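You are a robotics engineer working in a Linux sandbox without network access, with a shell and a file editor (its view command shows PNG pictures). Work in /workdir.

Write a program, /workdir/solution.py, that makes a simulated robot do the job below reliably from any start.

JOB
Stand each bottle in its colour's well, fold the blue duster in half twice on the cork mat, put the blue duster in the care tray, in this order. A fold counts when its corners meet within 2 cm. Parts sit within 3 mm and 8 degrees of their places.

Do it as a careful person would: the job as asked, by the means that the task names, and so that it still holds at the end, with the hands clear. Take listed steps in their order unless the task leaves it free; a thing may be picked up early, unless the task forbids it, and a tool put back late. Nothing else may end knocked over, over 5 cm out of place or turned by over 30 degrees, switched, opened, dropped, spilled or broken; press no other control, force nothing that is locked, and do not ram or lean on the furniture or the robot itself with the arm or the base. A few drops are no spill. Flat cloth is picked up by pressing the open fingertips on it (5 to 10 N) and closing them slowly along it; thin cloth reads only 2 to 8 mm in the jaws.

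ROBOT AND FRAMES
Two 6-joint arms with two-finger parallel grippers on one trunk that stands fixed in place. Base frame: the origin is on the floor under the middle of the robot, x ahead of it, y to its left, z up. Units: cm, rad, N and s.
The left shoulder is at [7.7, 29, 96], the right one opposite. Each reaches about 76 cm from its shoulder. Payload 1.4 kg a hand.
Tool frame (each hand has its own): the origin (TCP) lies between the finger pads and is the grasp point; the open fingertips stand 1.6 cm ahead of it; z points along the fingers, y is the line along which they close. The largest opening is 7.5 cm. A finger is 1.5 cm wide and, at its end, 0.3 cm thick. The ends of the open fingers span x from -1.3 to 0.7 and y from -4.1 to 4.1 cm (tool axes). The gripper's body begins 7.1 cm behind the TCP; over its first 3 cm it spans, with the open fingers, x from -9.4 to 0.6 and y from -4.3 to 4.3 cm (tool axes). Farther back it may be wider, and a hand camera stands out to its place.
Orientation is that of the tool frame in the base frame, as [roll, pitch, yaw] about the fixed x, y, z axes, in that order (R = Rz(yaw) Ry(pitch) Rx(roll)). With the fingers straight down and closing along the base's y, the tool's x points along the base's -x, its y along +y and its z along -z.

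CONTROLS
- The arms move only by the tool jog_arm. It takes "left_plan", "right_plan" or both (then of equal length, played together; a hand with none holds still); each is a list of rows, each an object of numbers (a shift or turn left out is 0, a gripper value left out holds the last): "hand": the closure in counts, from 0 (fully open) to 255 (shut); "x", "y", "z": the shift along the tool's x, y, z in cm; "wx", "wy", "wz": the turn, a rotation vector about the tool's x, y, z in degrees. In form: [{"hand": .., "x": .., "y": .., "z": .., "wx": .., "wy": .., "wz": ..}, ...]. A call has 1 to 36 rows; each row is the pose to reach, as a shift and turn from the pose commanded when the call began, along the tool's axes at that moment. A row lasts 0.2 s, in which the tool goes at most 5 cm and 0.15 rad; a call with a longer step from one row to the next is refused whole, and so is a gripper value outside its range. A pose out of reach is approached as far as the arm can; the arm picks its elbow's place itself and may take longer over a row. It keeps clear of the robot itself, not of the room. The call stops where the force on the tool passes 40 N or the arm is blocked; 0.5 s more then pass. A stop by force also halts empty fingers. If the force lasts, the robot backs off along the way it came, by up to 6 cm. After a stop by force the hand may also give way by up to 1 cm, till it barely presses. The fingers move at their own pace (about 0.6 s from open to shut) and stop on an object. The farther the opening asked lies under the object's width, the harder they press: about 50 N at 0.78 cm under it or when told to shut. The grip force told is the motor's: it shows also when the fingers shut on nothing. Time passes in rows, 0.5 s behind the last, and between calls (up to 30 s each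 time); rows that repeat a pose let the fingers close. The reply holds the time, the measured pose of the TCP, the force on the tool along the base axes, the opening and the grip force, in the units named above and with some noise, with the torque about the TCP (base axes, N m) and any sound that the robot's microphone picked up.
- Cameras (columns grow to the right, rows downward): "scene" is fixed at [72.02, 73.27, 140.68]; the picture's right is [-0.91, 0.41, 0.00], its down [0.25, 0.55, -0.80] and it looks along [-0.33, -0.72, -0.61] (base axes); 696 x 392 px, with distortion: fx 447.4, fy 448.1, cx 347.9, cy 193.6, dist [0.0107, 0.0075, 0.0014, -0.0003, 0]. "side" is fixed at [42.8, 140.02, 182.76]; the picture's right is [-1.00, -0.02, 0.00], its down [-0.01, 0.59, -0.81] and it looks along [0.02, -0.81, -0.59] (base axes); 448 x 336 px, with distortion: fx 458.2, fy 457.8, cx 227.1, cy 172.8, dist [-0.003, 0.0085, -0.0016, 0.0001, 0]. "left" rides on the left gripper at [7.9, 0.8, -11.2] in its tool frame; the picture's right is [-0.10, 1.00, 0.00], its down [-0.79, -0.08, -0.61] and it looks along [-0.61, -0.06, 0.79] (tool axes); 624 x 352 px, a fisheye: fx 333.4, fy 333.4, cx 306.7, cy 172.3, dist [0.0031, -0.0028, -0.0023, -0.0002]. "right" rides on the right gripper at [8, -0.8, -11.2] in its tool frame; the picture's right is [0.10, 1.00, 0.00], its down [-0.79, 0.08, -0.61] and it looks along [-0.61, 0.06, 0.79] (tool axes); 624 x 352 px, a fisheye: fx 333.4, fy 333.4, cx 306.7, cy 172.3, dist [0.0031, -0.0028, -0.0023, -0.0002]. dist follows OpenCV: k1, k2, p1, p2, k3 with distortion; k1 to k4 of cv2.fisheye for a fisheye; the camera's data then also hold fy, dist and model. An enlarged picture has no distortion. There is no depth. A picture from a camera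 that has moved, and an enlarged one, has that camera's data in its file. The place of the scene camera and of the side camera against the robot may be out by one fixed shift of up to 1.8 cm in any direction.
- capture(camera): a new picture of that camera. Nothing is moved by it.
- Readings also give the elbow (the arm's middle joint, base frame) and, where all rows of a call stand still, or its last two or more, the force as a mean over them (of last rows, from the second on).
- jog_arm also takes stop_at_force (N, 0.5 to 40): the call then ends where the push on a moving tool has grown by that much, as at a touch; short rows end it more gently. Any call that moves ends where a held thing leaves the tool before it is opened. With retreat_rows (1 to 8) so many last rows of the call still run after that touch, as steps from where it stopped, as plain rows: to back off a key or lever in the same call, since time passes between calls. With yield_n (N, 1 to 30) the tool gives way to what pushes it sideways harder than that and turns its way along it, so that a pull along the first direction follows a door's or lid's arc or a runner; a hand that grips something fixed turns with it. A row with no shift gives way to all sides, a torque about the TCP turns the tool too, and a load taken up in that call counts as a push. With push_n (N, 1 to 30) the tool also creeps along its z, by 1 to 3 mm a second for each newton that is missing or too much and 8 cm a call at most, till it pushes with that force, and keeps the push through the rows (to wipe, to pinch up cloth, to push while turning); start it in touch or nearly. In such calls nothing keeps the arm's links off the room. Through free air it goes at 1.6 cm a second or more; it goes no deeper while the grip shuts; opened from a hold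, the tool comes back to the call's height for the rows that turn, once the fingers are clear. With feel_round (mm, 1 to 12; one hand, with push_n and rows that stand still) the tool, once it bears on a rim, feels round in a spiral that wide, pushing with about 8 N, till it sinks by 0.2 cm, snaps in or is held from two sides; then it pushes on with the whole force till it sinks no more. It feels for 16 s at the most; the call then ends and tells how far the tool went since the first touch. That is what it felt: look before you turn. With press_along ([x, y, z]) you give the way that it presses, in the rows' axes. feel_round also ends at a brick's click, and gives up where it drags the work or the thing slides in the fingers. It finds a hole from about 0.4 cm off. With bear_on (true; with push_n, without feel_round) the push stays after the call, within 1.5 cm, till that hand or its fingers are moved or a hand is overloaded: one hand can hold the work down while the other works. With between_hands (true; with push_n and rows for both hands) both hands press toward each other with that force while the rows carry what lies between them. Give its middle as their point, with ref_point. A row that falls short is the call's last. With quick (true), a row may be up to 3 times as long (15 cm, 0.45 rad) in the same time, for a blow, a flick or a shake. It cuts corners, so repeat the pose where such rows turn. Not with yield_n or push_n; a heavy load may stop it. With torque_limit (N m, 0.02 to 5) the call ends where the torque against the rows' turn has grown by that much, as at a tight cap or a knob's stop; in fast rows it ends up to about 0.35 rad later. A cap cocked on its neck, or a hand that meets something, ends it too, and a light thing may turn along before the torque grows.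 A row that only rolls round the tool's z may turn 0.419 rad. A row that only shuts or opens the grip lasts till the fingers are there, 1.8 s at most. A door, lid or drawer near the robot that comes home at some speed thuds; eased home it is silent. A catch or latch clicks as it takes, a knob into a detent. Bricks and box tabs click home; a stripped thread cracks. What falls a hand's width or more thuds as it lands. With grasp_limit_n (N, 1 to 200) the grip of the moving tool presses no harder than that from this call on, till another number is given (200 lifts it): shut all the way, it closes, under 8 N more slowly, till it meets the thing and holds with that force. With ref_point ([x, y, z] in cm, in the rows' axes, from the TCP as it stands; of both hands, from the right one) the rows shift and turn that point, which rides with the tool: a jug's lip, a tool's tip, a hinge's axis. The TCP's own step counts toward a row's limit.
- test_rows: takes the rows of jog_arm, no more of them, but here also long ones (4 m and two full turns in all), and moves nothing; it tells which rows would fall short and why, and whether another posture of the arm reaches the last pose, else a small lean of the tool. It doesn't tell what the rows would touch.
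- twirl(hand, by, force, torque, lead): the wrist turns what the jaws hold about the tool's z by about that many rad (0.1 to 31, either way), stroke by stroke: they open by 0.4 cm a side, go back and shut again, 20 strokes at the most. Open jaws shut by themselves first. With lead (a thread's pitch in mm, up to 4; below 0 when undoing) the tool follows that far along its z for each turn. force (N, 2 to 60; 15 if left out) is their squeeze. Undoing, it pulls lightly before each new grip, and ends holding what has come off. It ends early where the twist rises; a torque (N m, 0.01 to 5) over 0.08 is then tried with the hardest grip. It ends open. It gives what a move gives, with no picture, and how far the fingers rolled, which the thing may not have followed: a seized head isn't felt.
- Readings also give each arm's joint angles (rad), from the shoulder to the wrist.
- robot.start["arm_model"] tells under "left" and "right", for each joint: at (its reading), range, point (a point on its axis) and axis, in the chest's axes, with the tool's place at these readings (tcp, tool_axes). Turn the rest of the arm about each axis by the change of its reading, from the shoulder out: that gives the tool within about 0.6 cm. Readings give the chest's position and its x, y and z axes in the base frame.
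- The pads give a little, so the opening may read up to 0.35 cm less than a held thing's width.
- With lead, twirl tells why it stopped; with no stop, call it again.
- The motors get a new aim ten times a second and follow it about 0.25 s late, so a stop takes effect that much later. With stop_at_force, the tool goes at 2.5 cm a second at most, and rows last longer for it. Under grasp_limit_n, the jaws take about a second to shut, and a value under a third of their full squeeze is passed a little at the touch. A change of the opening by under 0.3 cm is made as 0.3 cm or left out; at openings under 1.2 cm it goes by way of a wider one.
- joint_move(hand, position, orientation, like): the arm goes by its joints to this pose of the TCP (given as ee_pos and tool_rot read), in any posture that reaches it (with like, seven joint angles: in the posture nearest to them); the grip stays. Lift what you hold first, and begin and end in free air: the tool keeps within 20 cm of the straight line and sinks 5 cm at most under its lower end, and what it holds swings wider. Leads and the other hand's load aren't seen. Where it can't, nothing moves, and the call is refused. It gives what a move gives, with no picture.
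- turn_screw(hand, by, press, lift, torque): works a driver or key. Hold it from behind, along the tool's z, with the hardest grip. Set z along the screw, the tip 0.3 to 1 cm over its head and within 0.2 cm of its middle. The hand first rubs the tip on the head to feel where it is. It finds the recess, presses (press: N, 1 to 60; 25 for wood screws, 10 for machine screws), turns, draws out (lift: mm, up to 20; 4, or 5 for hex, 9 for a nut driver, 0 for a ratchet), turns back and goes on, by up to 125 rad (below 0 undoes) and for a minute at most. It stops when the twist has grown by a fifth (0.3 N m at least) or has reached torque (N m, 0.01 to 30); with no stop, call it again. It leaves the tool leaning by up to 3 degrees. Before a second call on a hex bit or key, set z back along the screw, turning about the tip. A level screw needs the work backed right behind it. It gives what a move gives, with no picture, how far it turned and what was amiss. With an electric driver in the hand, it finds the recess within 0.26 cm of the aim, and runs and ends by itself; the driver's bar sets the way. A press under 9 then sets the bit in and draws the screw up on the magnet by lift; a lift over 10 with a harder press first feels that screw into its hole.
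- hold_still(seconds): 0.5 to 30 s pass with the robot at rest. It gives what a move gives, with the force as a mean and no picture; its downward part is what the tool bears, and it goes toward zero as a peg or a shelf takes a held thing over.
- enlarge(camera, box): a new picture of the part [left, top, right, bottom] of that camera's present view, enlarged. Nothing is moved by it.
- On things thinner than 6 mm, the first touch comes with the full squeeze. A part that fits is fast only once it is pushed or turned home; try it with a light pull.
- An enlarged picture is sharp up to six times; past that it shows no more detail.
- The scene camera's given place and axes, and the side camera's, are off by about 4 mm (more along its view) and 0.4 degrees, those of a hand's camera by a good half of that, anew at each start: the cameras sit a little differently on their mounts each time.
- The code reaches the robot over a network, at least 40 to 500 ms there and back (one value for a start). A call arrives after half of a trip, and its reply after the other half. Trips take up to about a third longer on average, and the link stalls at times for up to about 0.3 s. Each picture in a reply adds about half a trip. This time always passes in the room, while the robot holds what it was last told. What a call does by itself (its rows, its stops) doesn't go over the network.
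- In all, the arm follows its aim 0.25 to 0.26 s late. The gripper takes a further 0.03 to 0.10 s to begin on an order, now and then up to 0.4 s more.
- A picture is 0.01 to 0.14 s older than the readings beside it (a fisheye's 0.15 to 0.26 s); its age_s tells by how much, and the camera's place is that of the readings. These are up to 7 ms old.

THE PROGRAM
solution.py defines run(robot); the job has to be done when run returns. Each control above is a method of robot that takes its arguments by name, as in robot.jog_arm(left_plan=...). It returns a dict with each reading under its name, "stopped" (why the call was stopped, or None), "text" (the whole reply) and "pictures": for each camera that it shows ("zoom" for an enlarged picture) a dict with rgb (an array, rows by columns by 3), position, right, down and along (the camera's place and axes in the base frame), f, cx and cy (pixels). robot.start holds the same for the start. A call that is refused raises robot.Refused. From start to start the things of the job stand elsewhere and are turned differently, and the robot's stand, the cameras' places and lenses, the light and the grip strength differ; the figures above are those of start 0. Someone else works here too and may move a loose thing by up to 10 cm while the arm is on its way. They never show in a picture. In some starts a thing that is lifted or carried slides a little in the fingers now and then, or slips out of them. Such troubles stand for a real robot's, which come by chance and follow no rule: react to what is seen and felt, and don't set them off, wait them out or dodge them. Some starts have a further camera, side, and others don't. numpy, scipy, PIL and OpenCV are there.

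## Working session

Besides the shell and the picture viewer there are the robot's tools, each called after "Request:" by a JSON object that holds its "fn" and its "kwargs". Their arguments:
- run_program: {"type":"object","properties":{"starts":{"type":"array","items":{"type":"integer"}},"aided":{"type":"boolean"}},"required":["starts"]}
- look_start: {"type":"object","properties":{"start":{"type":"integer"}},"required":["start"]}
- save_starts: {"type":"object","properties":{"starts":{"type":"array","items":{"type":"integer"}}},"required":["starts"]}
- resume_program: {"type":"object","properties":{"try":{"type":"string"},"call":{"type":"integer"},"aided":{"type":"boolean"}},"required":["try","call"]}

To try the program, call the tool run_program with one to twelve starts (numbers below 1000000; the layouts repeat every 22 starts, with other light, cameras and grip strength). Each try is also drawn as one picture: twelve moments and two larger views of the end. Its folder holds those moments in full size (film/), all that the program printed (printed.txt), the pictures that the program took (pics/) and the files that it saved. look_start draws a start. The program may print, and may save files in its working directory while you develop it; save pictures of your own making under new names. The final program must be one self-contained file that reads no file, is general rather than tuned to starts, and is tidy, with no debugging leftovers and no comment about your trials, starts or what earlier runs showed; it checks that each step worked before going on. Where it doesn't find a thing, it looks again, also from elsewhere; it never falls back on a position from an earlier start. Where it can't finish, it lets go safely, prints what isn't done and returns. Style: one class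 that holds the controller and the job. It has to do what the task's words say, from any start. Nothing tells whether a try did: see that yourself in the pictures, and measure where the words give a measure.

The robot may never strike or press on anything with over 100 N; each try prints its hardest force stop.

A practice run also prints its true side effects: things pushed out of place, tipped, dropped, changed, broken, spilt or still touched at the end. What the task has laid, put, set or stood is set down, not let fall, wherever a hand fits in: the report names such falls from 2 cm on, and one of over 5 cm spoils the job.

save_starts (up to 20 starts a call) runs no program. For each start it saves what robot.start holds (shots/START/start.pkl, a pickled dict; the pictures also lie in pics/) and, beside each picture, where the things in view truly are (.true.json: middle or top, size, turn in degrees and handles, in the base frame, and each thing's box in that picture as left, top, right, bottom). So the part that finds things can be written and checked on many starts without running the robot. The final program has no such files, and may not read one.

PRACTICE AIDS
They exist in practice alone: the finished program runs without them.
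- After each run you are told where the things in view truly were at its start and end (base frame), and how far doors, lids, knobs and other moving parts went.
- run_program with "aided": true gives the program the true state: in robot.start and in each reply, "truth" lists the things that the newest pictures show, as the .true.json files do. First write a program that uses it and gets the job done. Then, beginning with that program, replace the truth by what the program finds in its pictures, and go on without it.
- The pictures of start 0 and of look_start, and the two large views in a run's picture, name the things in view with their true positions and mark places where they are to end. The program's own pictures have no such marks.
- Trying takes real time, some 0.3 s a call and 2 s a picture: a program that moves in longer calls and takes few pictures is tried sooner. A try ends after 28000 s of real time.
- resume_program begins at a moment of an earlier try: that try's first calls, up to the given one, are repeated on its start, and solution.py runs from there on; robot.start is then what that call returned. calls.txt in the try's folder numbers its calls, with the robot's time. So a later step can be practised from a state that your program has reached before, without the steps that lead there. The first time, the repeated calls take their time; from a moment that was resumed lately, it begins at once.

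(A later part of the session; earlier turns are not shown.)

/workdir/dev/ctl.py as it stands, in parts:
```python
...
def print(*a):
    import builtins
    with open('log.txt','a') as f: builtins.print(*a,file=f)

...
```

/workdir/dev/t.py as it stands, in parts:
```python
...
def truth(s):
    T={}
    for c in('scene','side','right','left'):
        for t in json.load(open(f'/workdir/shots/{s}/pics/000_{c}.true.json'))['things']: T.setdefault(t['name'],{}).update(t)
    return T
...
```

```bash
cd /workdir && ls && ls dev src runs && cat dev/build.sh && cat src/00_head.py src/10_geom.py
```

```text
dev
pics
runs
shots
solution.py
src
start0
dev:
__pycache__
build.sh
ctl.py
edges.py
job.py
kin.py
multi.py
t.py
tools.py

runs:
003_start0
004_start0
004_start22
005_start0
005_start2
005_start3
005_start6
006_start2
006_start3
006_start6
007_start3

src:
00_head.py
10_geom.py
30_ctl.py
40_bottles.py
cd /workdir; cat src/*.py > dev/job.py
"""Stand three bottles in their wells, fold the duster twice on the cork mat, put it in the tray.

Lengths are in cm and angles in rad unless a name says otherwise. All places are in a world
frame that is tied to the cork mat: its edges locate the fixed cameras and calibrate both arms.
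"""
import itertools
from types import SimpleNamespace

import cv2
import numpy as np
from scipy import ndimage
from scipy.optimize import least_squares
from scipy.spatial.transform import Rotation

HANDS = ("left", "right")
UP = np.array([0.0, 0.0, 1.0])
DOWN = np.diag([-1.0, 1.0, -1.0])
SQUARE = np.array([[-0.5, -0.5], [0.5, -0.5], [0.5, 0.5], [-0.5, 0.5]])

# The gripper.
FULL_OPENING = 7.5
TIP_AHEAD = 1.6
# Balls (x, y, z, radius in tool axes) that hold the hand behind its fingers, camera included.
HAND_BALLS = np.array([
    [-2, -2.2, -8.6, 2.7], [-2, 2.2, -8.6, 2.7], [-7, -2.2, -8.6, 2.7], [-7, 2.2, -8.6, 2.7],
    [-4.4, 0, -12.5, 3.8], [-4.4, 0, -17, 4.2], [-9, 0, -17, 3.8],
    [1.5, 0, -12, 1.1], [3.5, 0, -12, 1.1], [5.5, 0, -12, 1.1], [8.2, 0, -11.7, 2.0]])
# The same for one finger, with y counted from its pad.
FINGER_BALLS = np.array([[0, 0.2, 0.9, 0.7], [-0.8, 0.4, -1, 1.1], [-1.8, 0.7, -3.2, 1.6],
                         [-2.5, 1.0, -5.6, 2.1], [-6, 1.0, -5.8, 2.0]])

# Sizes of the things of the job.
MAT_SIDE, MAT_THICKNESS = 42.0, 0.3
COLOURS = ("red", "yellow", "green")
BOTTLE_RADIUS, BOTTLE_HEIGHT, LABEL_SPAN = 1.77, 10.8, (2.45, 7.45)
CAP_RADIUS, CAP_SPAN = 1.05, (9.0, 10.8)
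BOTTLE_GRASP_HEIGHT = 7.0
RING_RADII = 2.1, 2.8
TRAY_SIZE, TRAY_HEIGHT, TRAY_FLOOR = np.array([29.6, 23.6]), 3.0, 0.6
WELLS_FROM_TRAY_MIDDLE, WELLS_FROM_TRAY_BED = 11.6, 14.6

# Spread of an arm's errors: joint offsets, sag of three joints, base shift, base turn,
# shift and turn of the hand camera on its mount.
ARM_SPREAD = np.r_[[0.035] * 6, [0.01] * 3, [2.0] * 3, [0.015] * 3, [0.2] * 3, [0.005] * 3]
CAMERA_SPREAD = np.r_[[1.0] * 3, [0.007] * 3]


class Unfinished(Exception):
    """A step of the job could not be done."""


# ---------------------------------------------------------------- geometry

def norm(v):
    return np.linalg.norm(v, axis=-1)


def unit(v):
    v = np.asarray(v, float)
    return v / (norm(v)[..., None] + 1e-12)


def turn(vector):
    """Rotation matrix of a rotation vector."""
    return cv2.Rodrigues(np.asarray(vector, float))[0]


def turn_vector(matrix):
    return Rotation.from_matrix(matrix).as_rotvec()


def wrap(angle, period=2 * np.pi):
    return (angle + period / 2) % period - period / 2


def bearing(v):
    return np.arctan2(v[1], v[0])


def direction(angle):
    return np.array([np.cos(angle), np.sin(angle)])


def across(v):
    """A plane vector turned a quarter to the left."""
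    return np.stack([-v[..., 1], v[..., 0]], -1)


def at_height(xy, z):
    xy = np.asarray(xy, float)[..., :2]
    return np.concatenate([xy, np.broadcast_to(z, xy.shape[:-1])[..., None]], -1)


def rectangle(centre, yaw, size):
    """Corners of a rectangle in the plane, counter-clockwise."""
    return centre[:2] + (SQUARE * size) @ turn(UP * yaw)[:2, :2].T


def tool_axes(heading, tilt, roll=0.0):
    """Fingers leaning by `tilt` from straight down toward `heading`, rolled about themselves."""
    return turn(UP * heading) @ turn([0, -tilt, 0]) @ DOWN @ turn(UP * roll)


def make_row(shift=(0, 0, 0), spin=(0, 0, 0), opening=None):
    row = dict(zip(("x", "y", "z", "wx", "wy", "wz"), np.r_[shift, np.degrees(spin)].tolist()))
    if opening is not None:
        row["hand"] = int(round(255 * (1 - opening / FULL_OPENING)))
    return row


# ---------------------------------------------------------------- kinematics

def arm_geometry(model, chest):
    """Link lengths and joint conventions of an arm, from the robot's own model."""
    used = [0, 1, 3, 4, 5, 6]
    point, axis = np.array(model["point"])[used] + chest, unit(np.array(model["axis"])[used])
    tcp, axes = np.array(model["tcp"]) + chest, np.array(model["tool_axes"]).T
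    wrist = point[4] + axis[4] * ((point[5] - point[4]) @ axis[4])
    arm = SimpleNamespace(
        point=point, axis=axis, tcp=tcp, axes=Rotation.from_matrix(axes).as_matrix(),
        at=np.array(model["at"])[used], range=np.array(model["range"])[used],
        base=at_height(point[0], point[1, 2]), shoulder=norm(point[1, :2] - point[0, :2]),
        links=norm(np.diff([*point[1:4], wrist], axis=0)), hand=axes.T @ (tcp - wrist))
    arm.sign = np.sign([axis[0, 2], 1, 1, 1, axis[4] @ np.cross(axes[:, 2], axis[1]),
                        axis[5] @ axes[:, 2]])
    arm.zero = arm.at - arm.sign * link_angles(arm, tcp, axes)[0]
    return arm


def link_angles(arm, position, axes):
    """Closed-form angles of the six links for a tool pose, and the reach that is left."""
    upper, fore, last = arm.links
    wrist = position - axes @ arm.hand - arm.base
    heading = bearing(wrist)
    cos, sin = np.cos(heading), np.sin(heading)
    x, z = (np.array([[cos, sin, 0], [-sin, cos, 0], [0, 0, 1]]) @ axes).T[::2]
    pitch = np.arctan2(z[0], z[2]) % (2 * np.pi)
    out = np.hypot(*wrist[:2]) - arm.shoulder - last * np.sin(pitch)
    rise = wrist[2] - last * np.cos(pitch)
    span = np.hypot(out, rise)
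    elbow = np.arccos(np.clip((span ** 2 - upper ** 2 - fore ** 2) / (2 * upper * fore), -1, 1))
    shoulder = np.arctan2(out, rise) - np.arctan2(fore * np.sin(elbow),
                                                  upper + fore * np.cos(elbow))
    roll = np.arctan2(-x[1], (x[0] * z[2] - x[2] * z[0]))
    angles = [heading, shoulder, elbow, pitch - shoulder - elbow,
              np.arcsin(np.clip(z[1], -1, 1)), -roll]
    return np.array(angles), upper + fore - span


def inverse(arm, position, axes):
    """Joint readings for a tool pose, and how far they stay from any limit (below 0: beyond)."""
    angles, reach = link_angles(arm, position, axes)
    joints = arm.zero + arm.sign * angles
    margin = min((joints - arm.range[:, 0]).min(), (arm.range[:, 1] - joints).min(), reach / 8)
    return joints, margin


def forward(arm, joints):
    """Tool position and axes for joint readings, and a point on each joint's axis."""
    axes, shift, points = np.eye(3), np.zeros(3), []
    for point, axis, angle in zip(arm.point, arm.axis, joints - arm.at):
        points.append(axes @ point + shift)
        axes = axes @ turn(axis * angle)
        shift = points[-1] - axes @ point
    return axes @ arm.tcp + shift, axes @ arm.axes, np.array(points)


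def true_pose(arm, error, position, axes):
    """Where the tool really is when it reads this pose."""
    joints = inverse(arm, position, axes)[0]
    read_position, read_axes, points = forward(arm, joints)
    lever = (points[4, :2] - points[1:4, :2]) @ unit(points[4, :2] - arm.base[:2])
    sag = np.r_[0, error[6:9] * lever / [40, 25, 7], 0, 0]
    bent_position, bent_axes, _ = forward(arm, joints + error[:6] + sag)
    lean = turn(error[12:15])
    position = bent_position + position - read_position
    return (arm.base + error[9:12] + lean @ (position - arm.base),
            lean @ bent_axes @ read_axes.T @ axes)


def read_pose(arm, error, position, axes):
    """The pose that the tool reads when it really is at this one."""
    guess = position, axes
    for _ in range(3):
        real = true_pose(arm, error, *guess)
        guess = guess[0] + position - real[0], axes @ real[1].T @ guess[1]
    return guess


# ---------------------------------------------------------------- pictures

def project(view, points):
    """Pixels of world points; those behind the camera come out far off the picture."""
    local = (np.asarray(points, float) - view.position) @ view.axes
    k = view.dist
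    if view.fisheye:
        radius = norm(local[..., :2]) + 1e-9
        angle = np.arctan2(radius, local[..., 2])
        flat = local[..., :2] * (angle * np.polyval([*k[3::-1], 1], angle ** 2) / radius)[..., None]
    else:
        x, y = np.moveaxis(local[..., :2] / np.maximum(local[..., 2:], 1e-3), -1, 0).clip(-3, 3)
        square = x * x + y * y
        gain = np.polyval([k[4], k[1], k[0], 1], square)
        flat = np.stack([x * gain + 2 * k[2] * x * y + k[3] * (square + 2 * x * x),
                         y * gain + 2 * k[3] * x * y + k[2] * (square + 2 * y * y)], -1)
    return np.where(local[..., 2:] > 0.1, flat * view.focal + view.centre, -1e4)


def sight_lines(view, pixels):
    """Unit rays through pixels, in the camera's own axes."""
    flat = ((np.asarray(pixels, float) - view.centre) / view.focal).reshape(-1, 1, 2)
    undistort = cv2.fisheye.undistortPoints if view.fisheye else cv2.undistortPoints
    return unit(at_height(undistort(flat, np.eye(3), view.dist)[:, 0], 1.0))


def back_project(view, pixels, z):
    """World points at height z that are seen at these pixels."""
    rays = sight_lines(view, pixels) @ view.axes.T
    return view.position + rays * ((z - view.position[2]) / rays[:, 2])[:, None]


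def sample(image, pixels):
    """Values of a float picture at a grid of pixels; NaN outside it."""
    return cv2.remap(image, pixels.astype(np.float32), None, cv2.INTER_LINEAR,
                     borderMode=cv2.BORDER_CONSTANT, borderValue=(np.nan,) * 3)


def plane_grid(centre, half, step):
    """World x, y of the cells of a square map; the column is x and the row is y."""
    ticks = np.arange(-half, half + step / 2, step)
    return np.stack(np.meshgrid(ticks, ticks), -1) + centre[:2]


def warmth(rgb):
    """High for cork, about zero for the bench, and well below zero for the duster."""
    return (rgb[..., 0] - rgb[..., 2]) / (rgb.sum(-1) + 12)


def shows_colour(rgb, colour):
    """Which values of a white-balanced picture have this colour."""
    rgb = np.nan_to_num(rgb)
    top = rgb.max(-1) + 4
    redder, greener = (rgb[..., 0] - rgb[..., 1]) / top, (rgb[..., 1] - rgb[..., 2]) / top
    if colour == "red":
        return (redder - greener > 0.33) & (top > 35)
    if colour == "yellow":
        return (greener > 0.35) & (redder > 0.05) & (redder < greener - 0.1) & (top > 60)
    return (redder < -0.15) & (greener > 0.15) & (top > 30)


def bottle_rim(view, foot, axis):
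    """Points on the rims of a bottle's label and cap as a camera sees them, and points inside."""
    offset = view.position - foot
    toward = unit(offset - axis * (offset @ axis))
    side = np.cross(axis, toward)
    rim, inside = [], []
    for radius, (low, high) in ((BOTTLE_RADIUS, LABEL_SPAN), (CAP_RADIUS, CAP_SPAN)):
        def surface(angle, z):
            return foot + z * axis + radius * (np.cos(angle) * toward + np.sin(angle) * side)

        top_shows = radius == CAP_RADIUS and offset @ axis > high
        for angle in np.linspace(-0.9, 0.9, 7):
            for point, inward in ((surface(angle, low), axis),
                                  (surface(angle + np.pi * top_shows, high), -axis)):
                rim.append(point)
                inside.append(point + 0.1 * inward)
        grazing = np.arccos(min(radius / (offset @ toward), 1))
        for sign, z in itertools.product((-1, 1), np.arange(low + 0.3, high, 0.5)):
            rim.append(surface(sign * grazing, z))
            inside.append(rim[-1] - 0.1 * sign * side)
    return np.array(rim), np.array(inside)


def colour_edges(view, colour, rim, inside, reach):
    """Where a colour ends near rim points: which were found, the pixels and the ways sought."""
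    pixels = project(view, rim)
    inward = unit(project(view, inside) - pixels)
    steps = np.arange(-reach - 2, reach + 2.1, 0.5)
    strips = sample(view.rgb, pixels[:, None] + steps[:, None] * inward[:, None])
    has = shows_colour(strips, colour)
    contrast = np.nan_to_num(norm(strips[:, 6:-2] - strips[:, 2:-6])) * (has[:, 8:] & ~has[:, :-8])
    contrast *= np.exp(-(steps[4:-4] / reach) ** 2 / 2)
    weight = np.maximum(contrast - 0.7 * contrast.max(1, keepdims=True), 0)
    found = contrast.max(1) > 12
    shift = weight @ steps[4:-4] / (weight.sum(1) + 1e-9)
    return found, pixels + shift[:, None] * inward, inward


def mat_edge_rays(view, corners, reach):
    """Rays to the mat's rim, sought within `reach` pixels of where it is expected.

    Returns the rays in the camera's axes and, for each, the two ends of its edge."""
    image = cv2.GaussianBlur(view.rgb, (0, 0), 0.8)
    steps = np.arange(-reach - 5, reach + 5.1, 0.5)
    found, ends = [], []
    for side in range(4):
        first, second = corners[side], corners[(side + 1) % 4]
        inward = at_height(across(unit(second - first)), 0)
        points = first + np.linspace(0.03, 0.97, 36)[:, None] * (second - first)
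        pixels = project(view, points)
        normal = across(unit(project(view, points + 0.1 * unit(second - first)) - pixels))
        normal *= np.sign(((project(view, points + 0.1 * inward) - pixels) * normal).sum(1))[:, None]
        strips = np.nan_to_num(sample(image, pixels[:, None] + steps[:, None] * normal[:, None]))
        warm, light = warmth(strips), strips.sum(-1)
        outer, inner = np.s_[:, :-14], np.s_[:, 14:]
        ratio = light[outer] / (light[inner] + 1)
        plausible = ((light[inner] > 100) & (ratio > 0.6) & (ratio < 1.7)
                     & (abs(warm[outer]) < 0.13) & (warm[inner] > 0.1) & (warm[inner] < 0.4))
        rise = (warm[inner] - warm[outer]) * plausible
        for row, best in enumerate(rise.argmax(1)):
            if rise[row, best] > 0.11 and 3 <= best < rise.shape[1] - 3:
                window = np.s_[best - 3:best + 18]
                slope = np.diff(warm[row, window])
                slope = np.maximum(slope - 0.2 * slope.max(), 0)
                shift = slope @ (steps[window][1:] - 0.25) / slope.sum()
                found.append(pixels[row] + shift * normal[row])
                flank_shows = (view.position - first) @ inward < 0
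                ends.append(np.array([first, second]) - UP * MAT_THICKNESS * flank_shows / 2)
    if len(found) < 12:
        return None
    return sight_lines(view, found), np.array(ends)


def edge_misfit(position, axes, rays, ends):
    """How far rays pass from their edges, in thousandths of a rad."""
    planes = unit(np.cross(ends[:, 0] - position, ends[:, 1] - position))
    return 1000 * ((rays @ axes.T) * planes).sum(1)
```

```bash
cd /workdir && cat src/30_ctl.py src/40_bottles.py
```

```text
class CareKitJob:
    """The controller of both arms and the job that they do."""

    def __init__(self, robot):
        self.robot = robot
        self.state = robot.start
        chest = np.array(self.state["chest position"])
        self.arms = {h: arm_geometry(self.state["arm_model"][h], chest) for h in HANDS}
        self.errors = {h: np.zeros(len(ARM_SPREAD)) for h in HANDS}
        self.edges_seen = {h: [] for h in HANDS}
        self.fixed = [name for name in robot.start["pictures"] if name not in HANDS]
        self.errors.update({name: np.zeros(6) for name in self.fixed})
        self.gains = {name: np.ones(3, np.float32) for name in self.errors}
        self.views = {name: self.make_view(name, picture)
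                      for name, picture in robot.start["pictures"].items()}
        self.mat = self.mat_yaw = self.bench = None
        self.bottles, self.wells, self.tray = {}, {}, None

    # ------------------------------------------------------------ cameras and calibration

    def make_view(self, name, picture):
        axes = np.array([picture[key] for key in ("right", "down", "along")], float).T
        view = SimpleNamespace(
            name=name, rgb=picture["rgb"] * self.gains[name],
            given=(np.array(picture["position"], float), Rotation.from_matrix(axes).as_matrix()),
            focal=np.array([picture["f"], picture.get("fy", picture["f"])]),
            centre=np.array([picture["cx"], picture["cy"]]),
            dist=np.array(picture.get("dist", np.zeros(5)), float),
            fisheye=picture.get("model") == "fisheye",
            tool=self.reading(name) if name in HANDS else None)
        return self.locate(view)

    def camera_pose(self, view, error):
        position, axes = view.given
        if view.tool is None:
            return position + error[:3], turn(error[3:]) @ axes
        real = true_pose(self.arms[view.name], error, *view.tool)
        mount = view.tool[1].T
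        return (real[0] + real[1] @ (mount @ (position - view.tool[0]) + error[15:18]),
                real[1] @ turn(error[18:]) @ mount @ axes)

    def locate(self, view):
        view.position, view.axes = self.camera_pose(view, self.errors[view.name])
        return view

    def mat_corners(self):
        return at_height(rectangle(self.mat, self.mat_yaw, MAT_SIDE), self.mat[2])

    def find_mat(self):
        """Search the fixed cameras' pictures for a cork square, then fit it and them exactly."""
        step, chest = 0.6, np.array(self.state["chest position"])
        grid = plane_grid(chest + [50, 0, 0], 66, step)
        cells = plane_grid(np.zeros(2), 0.62 * MAT_SIDE, step)
        best = -np.inf
        for z in chest[2] - np.arange(10, 36, 1.5):
            warm = sum(np.nan_to_num(np.clip(sample(
                warmth(self.views[name].rgb), project(self.views[name], at_height(grid, z))),
                0.02, 0.2) - 0.11) for name in self.fixed).astype(np.float32)
            for yaw in np.radians(np.arange(-12, 13, 3)):
                depth = MAT_SIDE / 2 - abs(cells @ turn(UP * yaw)[:2, :2]).max(-1)
                template = np.sign(depth) * (abs(depth) < 2.5)
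                score = cv2.filter2D(warm, -1, template.astype(np.float32))
                if score.max() > best:
                    best = score.max()
                    self.mat = at_height(grid.reshape(-1, 2)[score.argmax()], z)
                    self.mat_yaw = yaw
        for reach in (14, 6, 3):
            self.fit_mat(reach)
        self.bench = self.mat[2] - MAT_THICKNESS

    def balance(self, view):
        """Set a camera's colour gains so that the bench round the mat comes out mid grey."""
        corners = rectangle(self.mat, self.mat_yaw, MAT_SIDE + 4)
        band = np.linspace(corners, np.roll(corners, 1, 0), 40)
        values = np.nan_to_num(sample(view.rgb, project(view, at_height(band, self.bench))))
        values = values[(abs(warmth(values)) < 0.13) & (values.sum(-1) > 150)]
        if len(values) > 10:
            gain = (125 / np.median(values, 0)).astype(np.float32)
            self.gains[view.name] *= gain
            view.rgb *= gain

    def look(self, name):
        """A new picture; one from a hand also refines that arm's calibration."""
        view = self.make_view(name, self.robot.capture(camera=name)["pictures"][name])
        if name in HANDS:
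            self.calibrate(view)
        self.views[name] = view
        return view

    def look_closer(self, name, points):
        """An enlarged picture that holds these points, as far as the camera sees them."""
        size = self.views[name].rgb.shape[1::-1]
        pixels = project(self.views[name], points).reshape(-1, 2)
        low, high = np.clip([pixels.min(0), pixels.max(0)], 0, size)
        if (high - low).min() < 12:
            return self.look(name)
        reply = self.robot.enlarge(camera=name, box=[int(edge) for edge in (*low, *high)])
        return self.make_view(name, reply["pictures"]["zoom"])

    def fit_mat(self, reach):
        middle, yaw = self.mat, self.mat_yaw
        seen = {name: mat_edge_rays(self.views[name], self.mat_corners(), reach)
                for name in self.fixed}
        seen = {name: edges for name, edges in seen.items() if edges}
        if not seen:
            raise Unfinished("the cork mat was not found")

        def misfit(x):
            parts = [x[4:] / np.tile(CAMERA_SPREAD, len(seen))]
            for error, (name, (rays, ends)) in zip(x[4:].reshape(-1, 6), seen.items()):
                moved = (ends - middle) @ turn(UP * x[3]).T + middle + x[:3]
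                miss = edge_misfit(*self.camera_pose(self.views[name], error), rays, moved)
                parts.append(np.arcsinh(miss / 0.5))
            return np.concatenate(parts)

        start = np.concatenate([np.zeros(4)] + [self.errors[name] for name in seen])
        x = least_squares(misfit, start, x_scale="jac").x
        self.mat, self.mat_yaw = middle + x[:3], yaw + x[3]
        for error, name in zip(x[4:].reshape(-1, 6), seen):
            self.errors[name] = error
            self.locate(self.views[name])

    def calibrate(self, view):
        """Refine an arm's errors by the mat's edges in one more picture of its camera."""
        hand, seen = view.name, self.edges_seen[view.name]

        def misfit(x, pictures):
            error = x * ARM_SPREAD
            return np.concatenate([x] + [
                np.arcsinh(edge_misfit(*self.camera_pose(v, error), *edges)) * 3 / len(edges[0]) ** 0.5
                for v, edges in pictures])

        seen[:] = seen[:4] + seen[4:][-6:]
        for reach in (36, 12, 4) if not seen else (16, 5) if len(seen) < 4 else (6,):
            edges = mat_edge_rays(view, self.mat_corners(), reach)
            if edges is None:
                return
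            fit = least_squares(misfit, self.errors[hand] / ARM_SPREAD,
                                args=(seen + [(view, edges)],), max_nfev=12)
            self.errors[hand] = fit.x * ARM_SPREAD
            self.locate(view)
        seen.append((view, edges))

    # ------------------------------------------------------------ moving

    def reading(self, hand):
        return (np.array(self.state[hand + "_ee_pos"], float),
                Rotation.from_euler("xyz", self.state[hand + "_tool_rot"]).as_matrix())

    def pose(self, hand):
        return true_pose(self.arms[hand], self.errors[hand], *self.reading(hand))

    def opening(self, hand):
        return self.state[hand + "_gripper_width"]

    def jog(self, plans, **options):
        self.state = self.robot.jog_arm(**{h + "_plan": rows for h, rows in plans.items()}, **options)
        return self.state["stopped"]

    def move(self, paths, speed=4.0, opening=None, **options):
        """Lead hands in step along straight lines through world poses, `speed` cm a row.

        Returns why the robot stopped early, or None."""
        begin = {hand: self.reading(hand) for hand in paths}
        track = {hand: [begin[hand]] for hand in paths}
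        for goals in zip(*paths.values()):
            legs = {}
            for hand, goal in zip(paths, goals):
                position, axes = read_pose(self.arms[hand], self.errors[hand], *goal)
                start = track[hand][-1]
                legs[hand] = start, position - start[0], turn_vector(start[1].T @ axes)
            count = int(max(max(norm(shift) / speed, norm(spin) / 0.14)
                            for _, shift, spin in legs.values())) + 1
            for hand, (start, shift, spin) in legs.items():
                track[hand] += [(start[0] + shift * part, start[1] @ turn(spin * part))
                                for part in np.arange(1, count + 1) / count]
        for first in range(0, len(track[hand]) - 1, 36):
            plans = {}
            for hand, poses in track.items():
                origin, axes = poses[first]
                plans[hand] = [make_row(axes.T @ (p - origin), turn_vector(axes.T @ r), opening)
                               for p, r in poses[first + 1:first + 37]]
            if self.jog(plans, **options):
                return self.state["stopped"]
        return None

    def shift(self, hand, by, **options):
        position, axes = self.pose(hand)
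        return self.move({hand: [(position + by, axes)]}, **options)

    def settle(self, goals, within=0.12):
        """Work off what the soft joints leave of the way to these poses."""
        for _ in range(4):
            off = {hand: [goal] for hand, goal in goals.items()
                   if norm(self.pose(hand)[0] - goal[0]) > within}
            if not off or self.move(off):
                return

    def set_fingers(self, hands, opening, **options):
        return self.jog({hand: [make_row(opening=opening)] for hand in hands}, **options)

    def margin(self, hand, pose):
        """How far a world pose stays from the arm's limits."""
        arm, error = self.arms[hand], self.errors[hand]
        real = true_pose(arm, error, *pose)
        return inverse(arm, 2 * pose[0] - real[0], pose[1] @ real[1].T @ pose[1])[1]

    def outward(self, hand, point):
        return bearing(point[:2] - self.arms[hand].base[:2])

    def reachable(self, hand, position, tilt=0.3, roll=0.0, heading=None):
        """The pose at this place whose lean is nearest to `tilt` and well within reach."""
        heading = self.outward(hand, position) if heading is None else heading
        poses = [(np.asarray(position, float), tool_axes(heading, lean, roll))
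                 for lean in sorted(np.arange(0, 1.7, 0.06), key=lambda lean: abs(lean - tilt))]
        return max(poses, key=lambda pose: min(self.margin(hand, pose), 0.14))

    def body(self, hand, pose, opening):
        """Centres and radii of balls that hold the fingers, the hand and the forearm."""
        finger = FINGER_BALLS + [0, opening / 2, 0, 0]
        balls = np.r_[finger, finger * [1, -1, 1, 1], HAND_BALLS]
        arm = self.arms[hand]
        points = forward(arm, inverse(arm, *pose)[0])[2]
        return (np.r_[pose[0] + balls[:, :3] @ pose[1].T, np.linspace(points[3], points[2], 5)],
                np.r_[balls[:, 3], [4.5] * 5])

    def clearance(self, centres, radii, ignore=None):
        """Least gap between balls and the bench, the tray and the bottles."""
        gaps = [centres[:, 2] - self.bench]
        if self.tray is not None:
            local = abs((centres[:, :2] - self.tray.middle) @ turn(UP * self.tray.yaw)[:2, :2])
            gaps.append(norm(np.maximum(np.c_[local - TRAY_SIZE / 2, gaps[0] - TRAY_HEIGHT], 0)))
        for colour, foot in self.bottles.items():
            if colour != ignore:
                aside, above = norm(centres[:, :2] - foot[:2]), centres[:, 2] - foot[2]
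                for radius, top in ((BOTTLE_RADIUS, CAP_SPAN[0]), (CAP_RADIUS, CAP_SPAN[1])):
                    gaps.append(norm(np.maximum(np.c_[aside - radius, above - top], 0)))
        return (np.min(gaps, 0) - radii).min()

    def joint_path(self, hand, start, goal):
        """Poses along an even turn of all joints, arched upward as far as the way needs."""
        arm = self.arms[hand]
        first, last = inverse(arm, *start)[0], inverse(arm, *goal)[0]
        parts = np.linspace(0, 1, 13)[1:-1]
        enough = min(3.0, *(self.clearance(*self.body(hand, pose, 5)) for pose in (start, goal)))
        for lift in (0, 0.12, 0.25, 0.4, 0.55):
            joints = first + parts[:, None] * (last - first)
            joints[:, 1] -= lift * np.sin(np.pi * parts) ** 0.5
            path = [forward(arm, angles)[:2] for angles in joints]
            if min(self.clearance(*self.body(hand, pose, 5)) for pose in path) > enough - 0.3:
                break
        return path

    def travel(self, goals, opening=None):
        """Move hands through free air to these poses."""
        paths = {hand: self.joint_path(hand, self.pose(hand), goal) for hand, goal in goals.items()}
        length = max(norm(self.pose(h)[0] - goal[0]) + 30 * norm(turn_vector(self.pose(h)[1].T @ goal[1]))
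                     for h, goal in goals.items())
        every = 6 if length < 20 else 3 if length < 60 else 2
        return self.move({hand: paths[hand][every - 1::every] + [goals[hand]] for hand in goals},
                         speed=4.8, opening=opening)

    def rest_pose(self, hand):
        """Drawn back beside the trunk, out of the way of the work and of the cameras."""
        base = self.arms[hand].base
        heading = 0.5 if hand == "left" else 0.25
        return self.reachable(hand, at_height(base[:2] + 21 * direction(heading), self.bench + 27), 0.3)

    # ------------------------------------------------------------ bottles and wells

    def search_well(self, colour, views, centre, half, step):
        """The best match of a coloured ring at the tray's height, and how much of it shows."""
        grid = at_height(plane_grid(centre, half + 4, step), self.bench + TRAY_HEIGHT)
        radius = norm(plane_grid(np.zeros(2), 4, step))
        ring = (radius > RING_RADII[0]) & (radius < RING_RADII[1])
        around = ~ring & (radius > 1.2) & (radius < 3.6)
        template = (ring / ring.sum() - around / around.sum()).astype(np.float32)
        scores = [cv2.filter2D(shows_colour(sample(view.rgb, project(view, grid)), colour)
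                               .astype(np.float32), -1, template) for view in views]
        best = np.argmax(sum(np.maximum(score, 0) for score in scores))
        return grid.reshape(-1, 3)[best], max(score.flat[best] for score in scores)

    def find_wells(self, views):
        """Find the three rings, and from them the tray. Tells whether all were seen."""
        found = {colour: self.search_well(colour, views, self.mat - [0, 20, 0], 45, 0.2)
                 for colour in COLOURS}
        rings = np.array([place[:2] for place, _ in found.values()])
        middle = rings.mean(0)
        if min(score for _, score in found.values()) < 0.25 or norm(rings - middle).max() > 9:
            return False
        self.wells = {colour: place for colour, (place, _) in found.items()}
        away = across(np.linalg.svd(rings - middle)[2][0])
        away *= np.sign(away @ middle)
        self.tray = SimpleNamespace(middle=middle - WELLS_FROM_TRAY_MIDDLE * away,
                                    bed=middle - WELLS_FROM_TRAY_BED * away, yaw=bearing(away))
        return True

    def search_bottle(self, colour, views, centre, half, foot_z):
        """The foot of the best match of an upright bottle, and the match's score (up to 1)."""
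        feet = at_height(plane_grid(centre, half, 0.3), foot_z)
        scores = []
        for view in views:
            has = shows_colour(view.rgb, colour).astype(np.float32)
            toward = at_height(unit(view.position[:2] - feet[..., :2]), 0) * BOTTLE_RADIUS
            side = np.cross(UP, toward)

            def share(*offsets):
                return np.nan_to_num(np.mean([sample(has, project(view, feet + offset))
                                              for offset in offsets], 0))

            label = share(*(0.75 * toward + 0.65 * k * side + z * UP
                            for k in (-1, 1) for z in (3.0, 5.0, 6.9)))
            cap = share(*(0.35 * k * side + z * UP for k in (-1, 1) for z in (9.3, 10.6)))
            blank = share(toward + 1.5 * UP, toward + 8.0 * UP, 1.4 * side + 4 * UP,
                          -1.4 * side + 4 * UP, side + 10.5 * UP, -side + 10.5 * UP)
            scores.append(np.maximum(0.7 * label + 0.3 * cap - blank, 0))
        total = cv2.GaussianBlur(sum(scores), (0, 0), 1)
        return feet.reshape(-1, 3)[total.argmax()], max(s.flat[total.argmax()] for s in scores)

    def fit_bottle(self, colour, views, foot, axis, spread):
        """Fit a bottle to its rims in pictures; `spread` is the doubt in x, y, z and its lean.

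        Returns its foot, its axis and the share of the rim that fits."""
        def placed(x):
            spin = turn(np.r_[x[3:] * spread[3], 0])
            middle = foot + BOTTLE_GRASP_HEIGHT * axis + x[:3] * spread[:3]
            return middle - BOTTLE_GRASP_HEIGHT * spin @ axis, spin

        def misfit(x):
            base, spin = placed(x)
            return np.concatenate([x] + [
                np.arcsinh(((project(view, base + rim @ spin.T) - pixels) * inward).sum(1) / 0.7)
                for view, rim, pixels, inward in seen])

        x = np.zeros(5)
        for reach in (0.9, 0.5, 0.25, 0.15):
            base, spin = placed(x)
            seen, count = [], 0
            for view in views:
                rim, inside = bottle_rim(view, base, spin @ axis)
                pixels_per_cm = view.focal[0] / norm(view.position - base - 5 * axis)
                found, pixels, inward = colour_edges(view, colour, rim, inside,
                                                     max(2.0, reach * pixels_per_cm))
                seen.append((view, (rim[found] - base) @ spin, pixels[found], inward[found]))
                count += len(rim)
            fit = least_squares(misfit, x, max_nfev=15)
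            x = fit.x
        base, spin = placed(x)
        return base, spin @ axis, (abs(fit.fun[5:]) < 1.5).sum() / count

    def find_bottle(self, colour, views):
        """Look for a bottle standing on the bench and note its place. Tells whether it was seen."""
        foot, score = self.search_bottle(colour, views, self.mat - [0, 15, 0], 40, self.bench)
        if score < 0.45:
            return False
        self.bottles[colour] = self.fit_bottle(colour, views, foot, UP, [0.6, 0.6, 0.1, 1e-3])[0]
        return True
```

```bash
cd /workdir && cat dev/t.py dev/multi.py dev/tools.py; cat solution.py; ls runs/007_start3 runs/007_start3/pics | head -60
```

```text
import sys,pickle,json,time,glob,os; sys.path.insert(0,'/workdir/dev')
from job import *
np.set_printoptions(precision=2,suppress=True,linewidth=200)
def start(s): return pickle.load(open(f'/workdir/shots/{s}/start.pkl','rb'))
def truth(s):
    T={}
    for c in('scene','side','right','left'):
        for t in json.load(open(f'/workdir/shots/{s}/pics/000_{c}.true.json'))['things']: T.setdefault(t['name'],{}).update(t)
    return T
def pic(fn):
    d=json.load(open(fn[:-4]+'.json')); d['rgb']=cv2.imread(fn)[:,:,::-1].copy(); return d
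def sheet(ims,out='/tmp/s.png',cols=3,w=560):
    ims=[cv2.resize(np.nan_to_num(i).astype(np.uint8),(w,int(w*ims[0].shape[0]/ims[0].shape[1])),interpolation=cv2.INTER_AREA) for i in ims]
    while len(ims)%cols: ims.append(ims[0]*0)
    cv2.imwrite(out,np.vstack([np.hstack(ims[i:i+cols]) for i in range(0,len(ims),cols)])[:,:,::-1])
def label(im,t): im=np.nan_to_num(im).astype(np.uint8).copy(); cv2.putText(im,t,(4,18),0,.6,(255,255,0),2); return im
from tools import *
pre,pat,cols=sys.argv[1],sys.argv[2],int(sys.argv[3]); w=int(sys.argv[4]) if len(sys.argv)>4 else 1600//cols
ims=[]
for d in sorted(glob.glob(f'/workdir/runs/{pre}*')):
    for f in sorted(glob.glob(d+'/pics/*.png')):
        b=os.path.basename(f)
        if not b.startswith('000') and any(p in b for p in pat.split(',')): ims.append(label(cv2.resize(load(f).rgb,(696,392)),d.split('start')[-1]+' '+b[:-4]))
sheet(ims,'/tmp/s.png',cols,w)
import sys,glob,json,pickle,os
sys.path.insert(0,'/workdir/dev')
from ctl import *
from builtins import print
def load(fn):
    d=json.load(open(fn[:-4]+'.json')); d['rgb']=cv2.imread(fn)[:,:,::-1].copy(); return Cam(d)
def sheet(ims,out,cols=3,w=560):
    ims=[cv2.resize(i,(w,int(w*ims[0].shape[0]/ims[0].shape[1])),interpolation=cv2.INTER_AREA) for i in ims]
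    while len(ims)%cols: ims.append(ims[0]*0)
    cv2.imwrite(out,np.vstack([np.hstack(ims[i:i+cols]) for i in range(0,len(ims),cols)])[:,:,::-1])
def label(im,t): im=im.copy(); cv2.putText(im,t,(4,18),0,.6,(255,255,0),2); return im
def line(im,cam,P,col=(0,255,0),closed=True):
    P=np.array(P,float); Q=np.r_[P,P[:1]] if closed else P
    pts=np.concatenate([np.linspace(Q[i],Q[i+1],20) for i in range(len(Q)-1)])
    cv2.polylines(im,[np.clip(cam.project(pts)*16,-1e5,1e5).astype(np.int32)],False,col,1,cv2.LINE_AA,4)
def rect(c,a,b): return np.array(c)+np.array([[-a,-b,0],[a,-b,0],[a,b,0],[-a,b,0]])/2
if __name__=='__main__':
    d=sys.argv[1]; pat=sys.argv[2] if len(sys.argv)>2 else ''; cols=int(sys.argv[3]) if len(sys.argv)>3 else 3
    lo,hi=(int(sys.argv[4]),int(sys.argv[5])) if len(sys.argv)>5 else (1,9999)
    fs=[f for f in sorted(glob.glob(f'/workdir/runs/{d}/pics/*.png')) if any(p in os.path.basename(f) for p in pat.split(',')) and lo<=int(os.path.basename(f).split('_')[0])<=hi]
    sheet([label(cv2.resize(load(f).rgb,(696,392)),os.path.basename(f)) for f in fs],'/tmp/s.png',cols,min(696,1600//cols))
import sys; sys.path.insert(0,'/workdir/dev')
from ctl import *
def run(robot):
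    c=Ctl(robot)
    t=c.T('care tray','top')
    c.go(right=c.best('right',(25,-25,100),20))
    c.zoom('scene',t+[14,0,2],15)
    c.zoom('scene',t+[14,0,2],5)
    c.zoom('scene',c.T('fret oil bottle'),10)
    c.zoom('side',c.T('fret oil bottle'),10)
    c.zoom('scene',t+[0,0,2],30)
    c.go(left=c.best('left',(35,15,95),45,head=-45),hand=120)
    c.zoom('scene',np.array([33,18,98]),20)
    c.zoom('side',np.array([33,18,98]),25)
    c.go(left=c.best('left',(35,15,90),0,head=-45))
    c.zoom('scene',np.array([35,15,100]),22)
    c.zoom('side',np.array([35,15,100]),25)
runs/007_start3:
calls.txt
film
film.png
log.pkl
log.txt
pics
printed.txt
solution.py

runs/007_start3/pics:
000_left.json
000_left.png
000_right.json
000_right.png
000_scene.json
000_scene.png
000_side.json
000_side.png
002_zoom.json
002_zoom.png
003_zoom.json
003_zoom.png
004_zoom.json
004_zoom.png
005_zoom.json
005_zoom.png
006_zoom.json
006_zoom.png
008_zoom.json
008_zoom.png
009_zoom.json
009_zoom.png
012_zoom.json
012_zoom.png
013_zoom.json
013_zoom.png
```

View /workdir/start0/pics/000_scene.png

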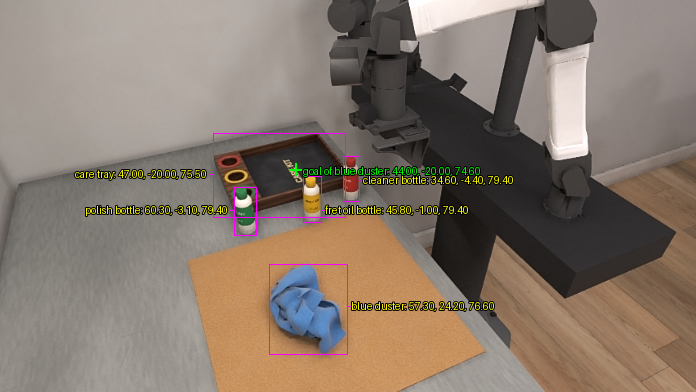

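```bash
cd /workdir && python3 -c "
from dev.t import *
" 2>/dev/null; cd dev; python3 -c "
from t import *
T=truth(0)
for k,v in T.items(): print(k,v)
for s in range(22):
    T=truth(s); print(s, T['cork mat'].get('top'), [ (k[:4],np.round(v['middle'][:2],1).tolist()) for k,v in T.items() if 'bottle' in k and 'goal' not in k])
"; cat /workdir/runs/007_start3/calls.txt | cut -c1-200 | head -30
```

```text
polish bottle {'name': 'polish bottle', 'centre': [60.3, -3.1, 79.4], 'size': [3.5, 3.5, 10.8], 'yaw': 21.0, 'tilt': 0, 'foot_top_z': [74.0, 84.8], 'box': [223, 244, 238, 299]}
fret oil bottle {'name': 'fret oil bottle', 'centre': [45.8, -1.0, 79.4], 'size': [3.5, 3.5, 10.8], 'yaw': -101.0, 'tilt': 0, 'foot_top_z': [74.0, 84.8], 'box': [332, 165, 366, 237]}
cleaner bottle {'name': 'cleaner bottle', 'centre': [34.6, -4.4, 79.4], 'size': [3.5, 3.5, 10.8], 'yaw': -170.0, 'tilt': 0, 'foot_top_z': [74.0, 84.8], 'box': [99, 84, 166, 161]}
blue duster {'name': 'blue duster', 'centre': [57.3, 24.2, 76.6], 'corners': [[51.8, 30.9, 74.4], [55.2, 12.4, 74.4], [59.8, 15.6, 74.4], [56.9, 33.0, 74.7]], 'top_z': 80.7, 'own_corners': [[60.4, 27.3, 74.4], [51.8, 30.9, 74.4], [59.2, 29.1, 75.8], [55.2, 12.4, 74.4]], 'lies_open': 0.18, 'box': [320, 179, 454, 258]}
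cork mat {'name': 'cork mat', 'top': [53.0, 22.5, 74.3], 'size': [41.6, 41.6], 'yaw': -90.0}
care tray {'name': 'care tray', 'top': [44.0, -20.0, 74.6], 'size': [23.6, 29.6, 3.0], 'yaw': -90.0, 'centre': [47.0, -20.0, 75.5], 'tilt': 0, 'foot_top_z': [74.0, 77.0], 'box': [-4, 83, 169, 285]}
1 1.4 s jog_arm
2 1.5 s enlarge
3 1.7 s enlarge
4 1.9 s enlarge
5 2.1 s enlarge
6 2.3 s enlarge
7 4.8 s jog_arm
8 4.9 s enlarge
9 5.1 s enlarge
10 7.2 s jog_arm
11 7.3 s enlarge
12 7.5 s enlargeTraceback (most recent call last):
  File "<string>", line 6, in <module>
    T=truth(s); print(s, T['cork mat'].get('top'), [ (k[:4],np.round(v['middle'][:2],1).tolist()) for k,v in T.items() if 'bottle' in k and 'goal' not in k])
                                                                     ~^^^^^^^^^^
KeyError: 'middle'
```

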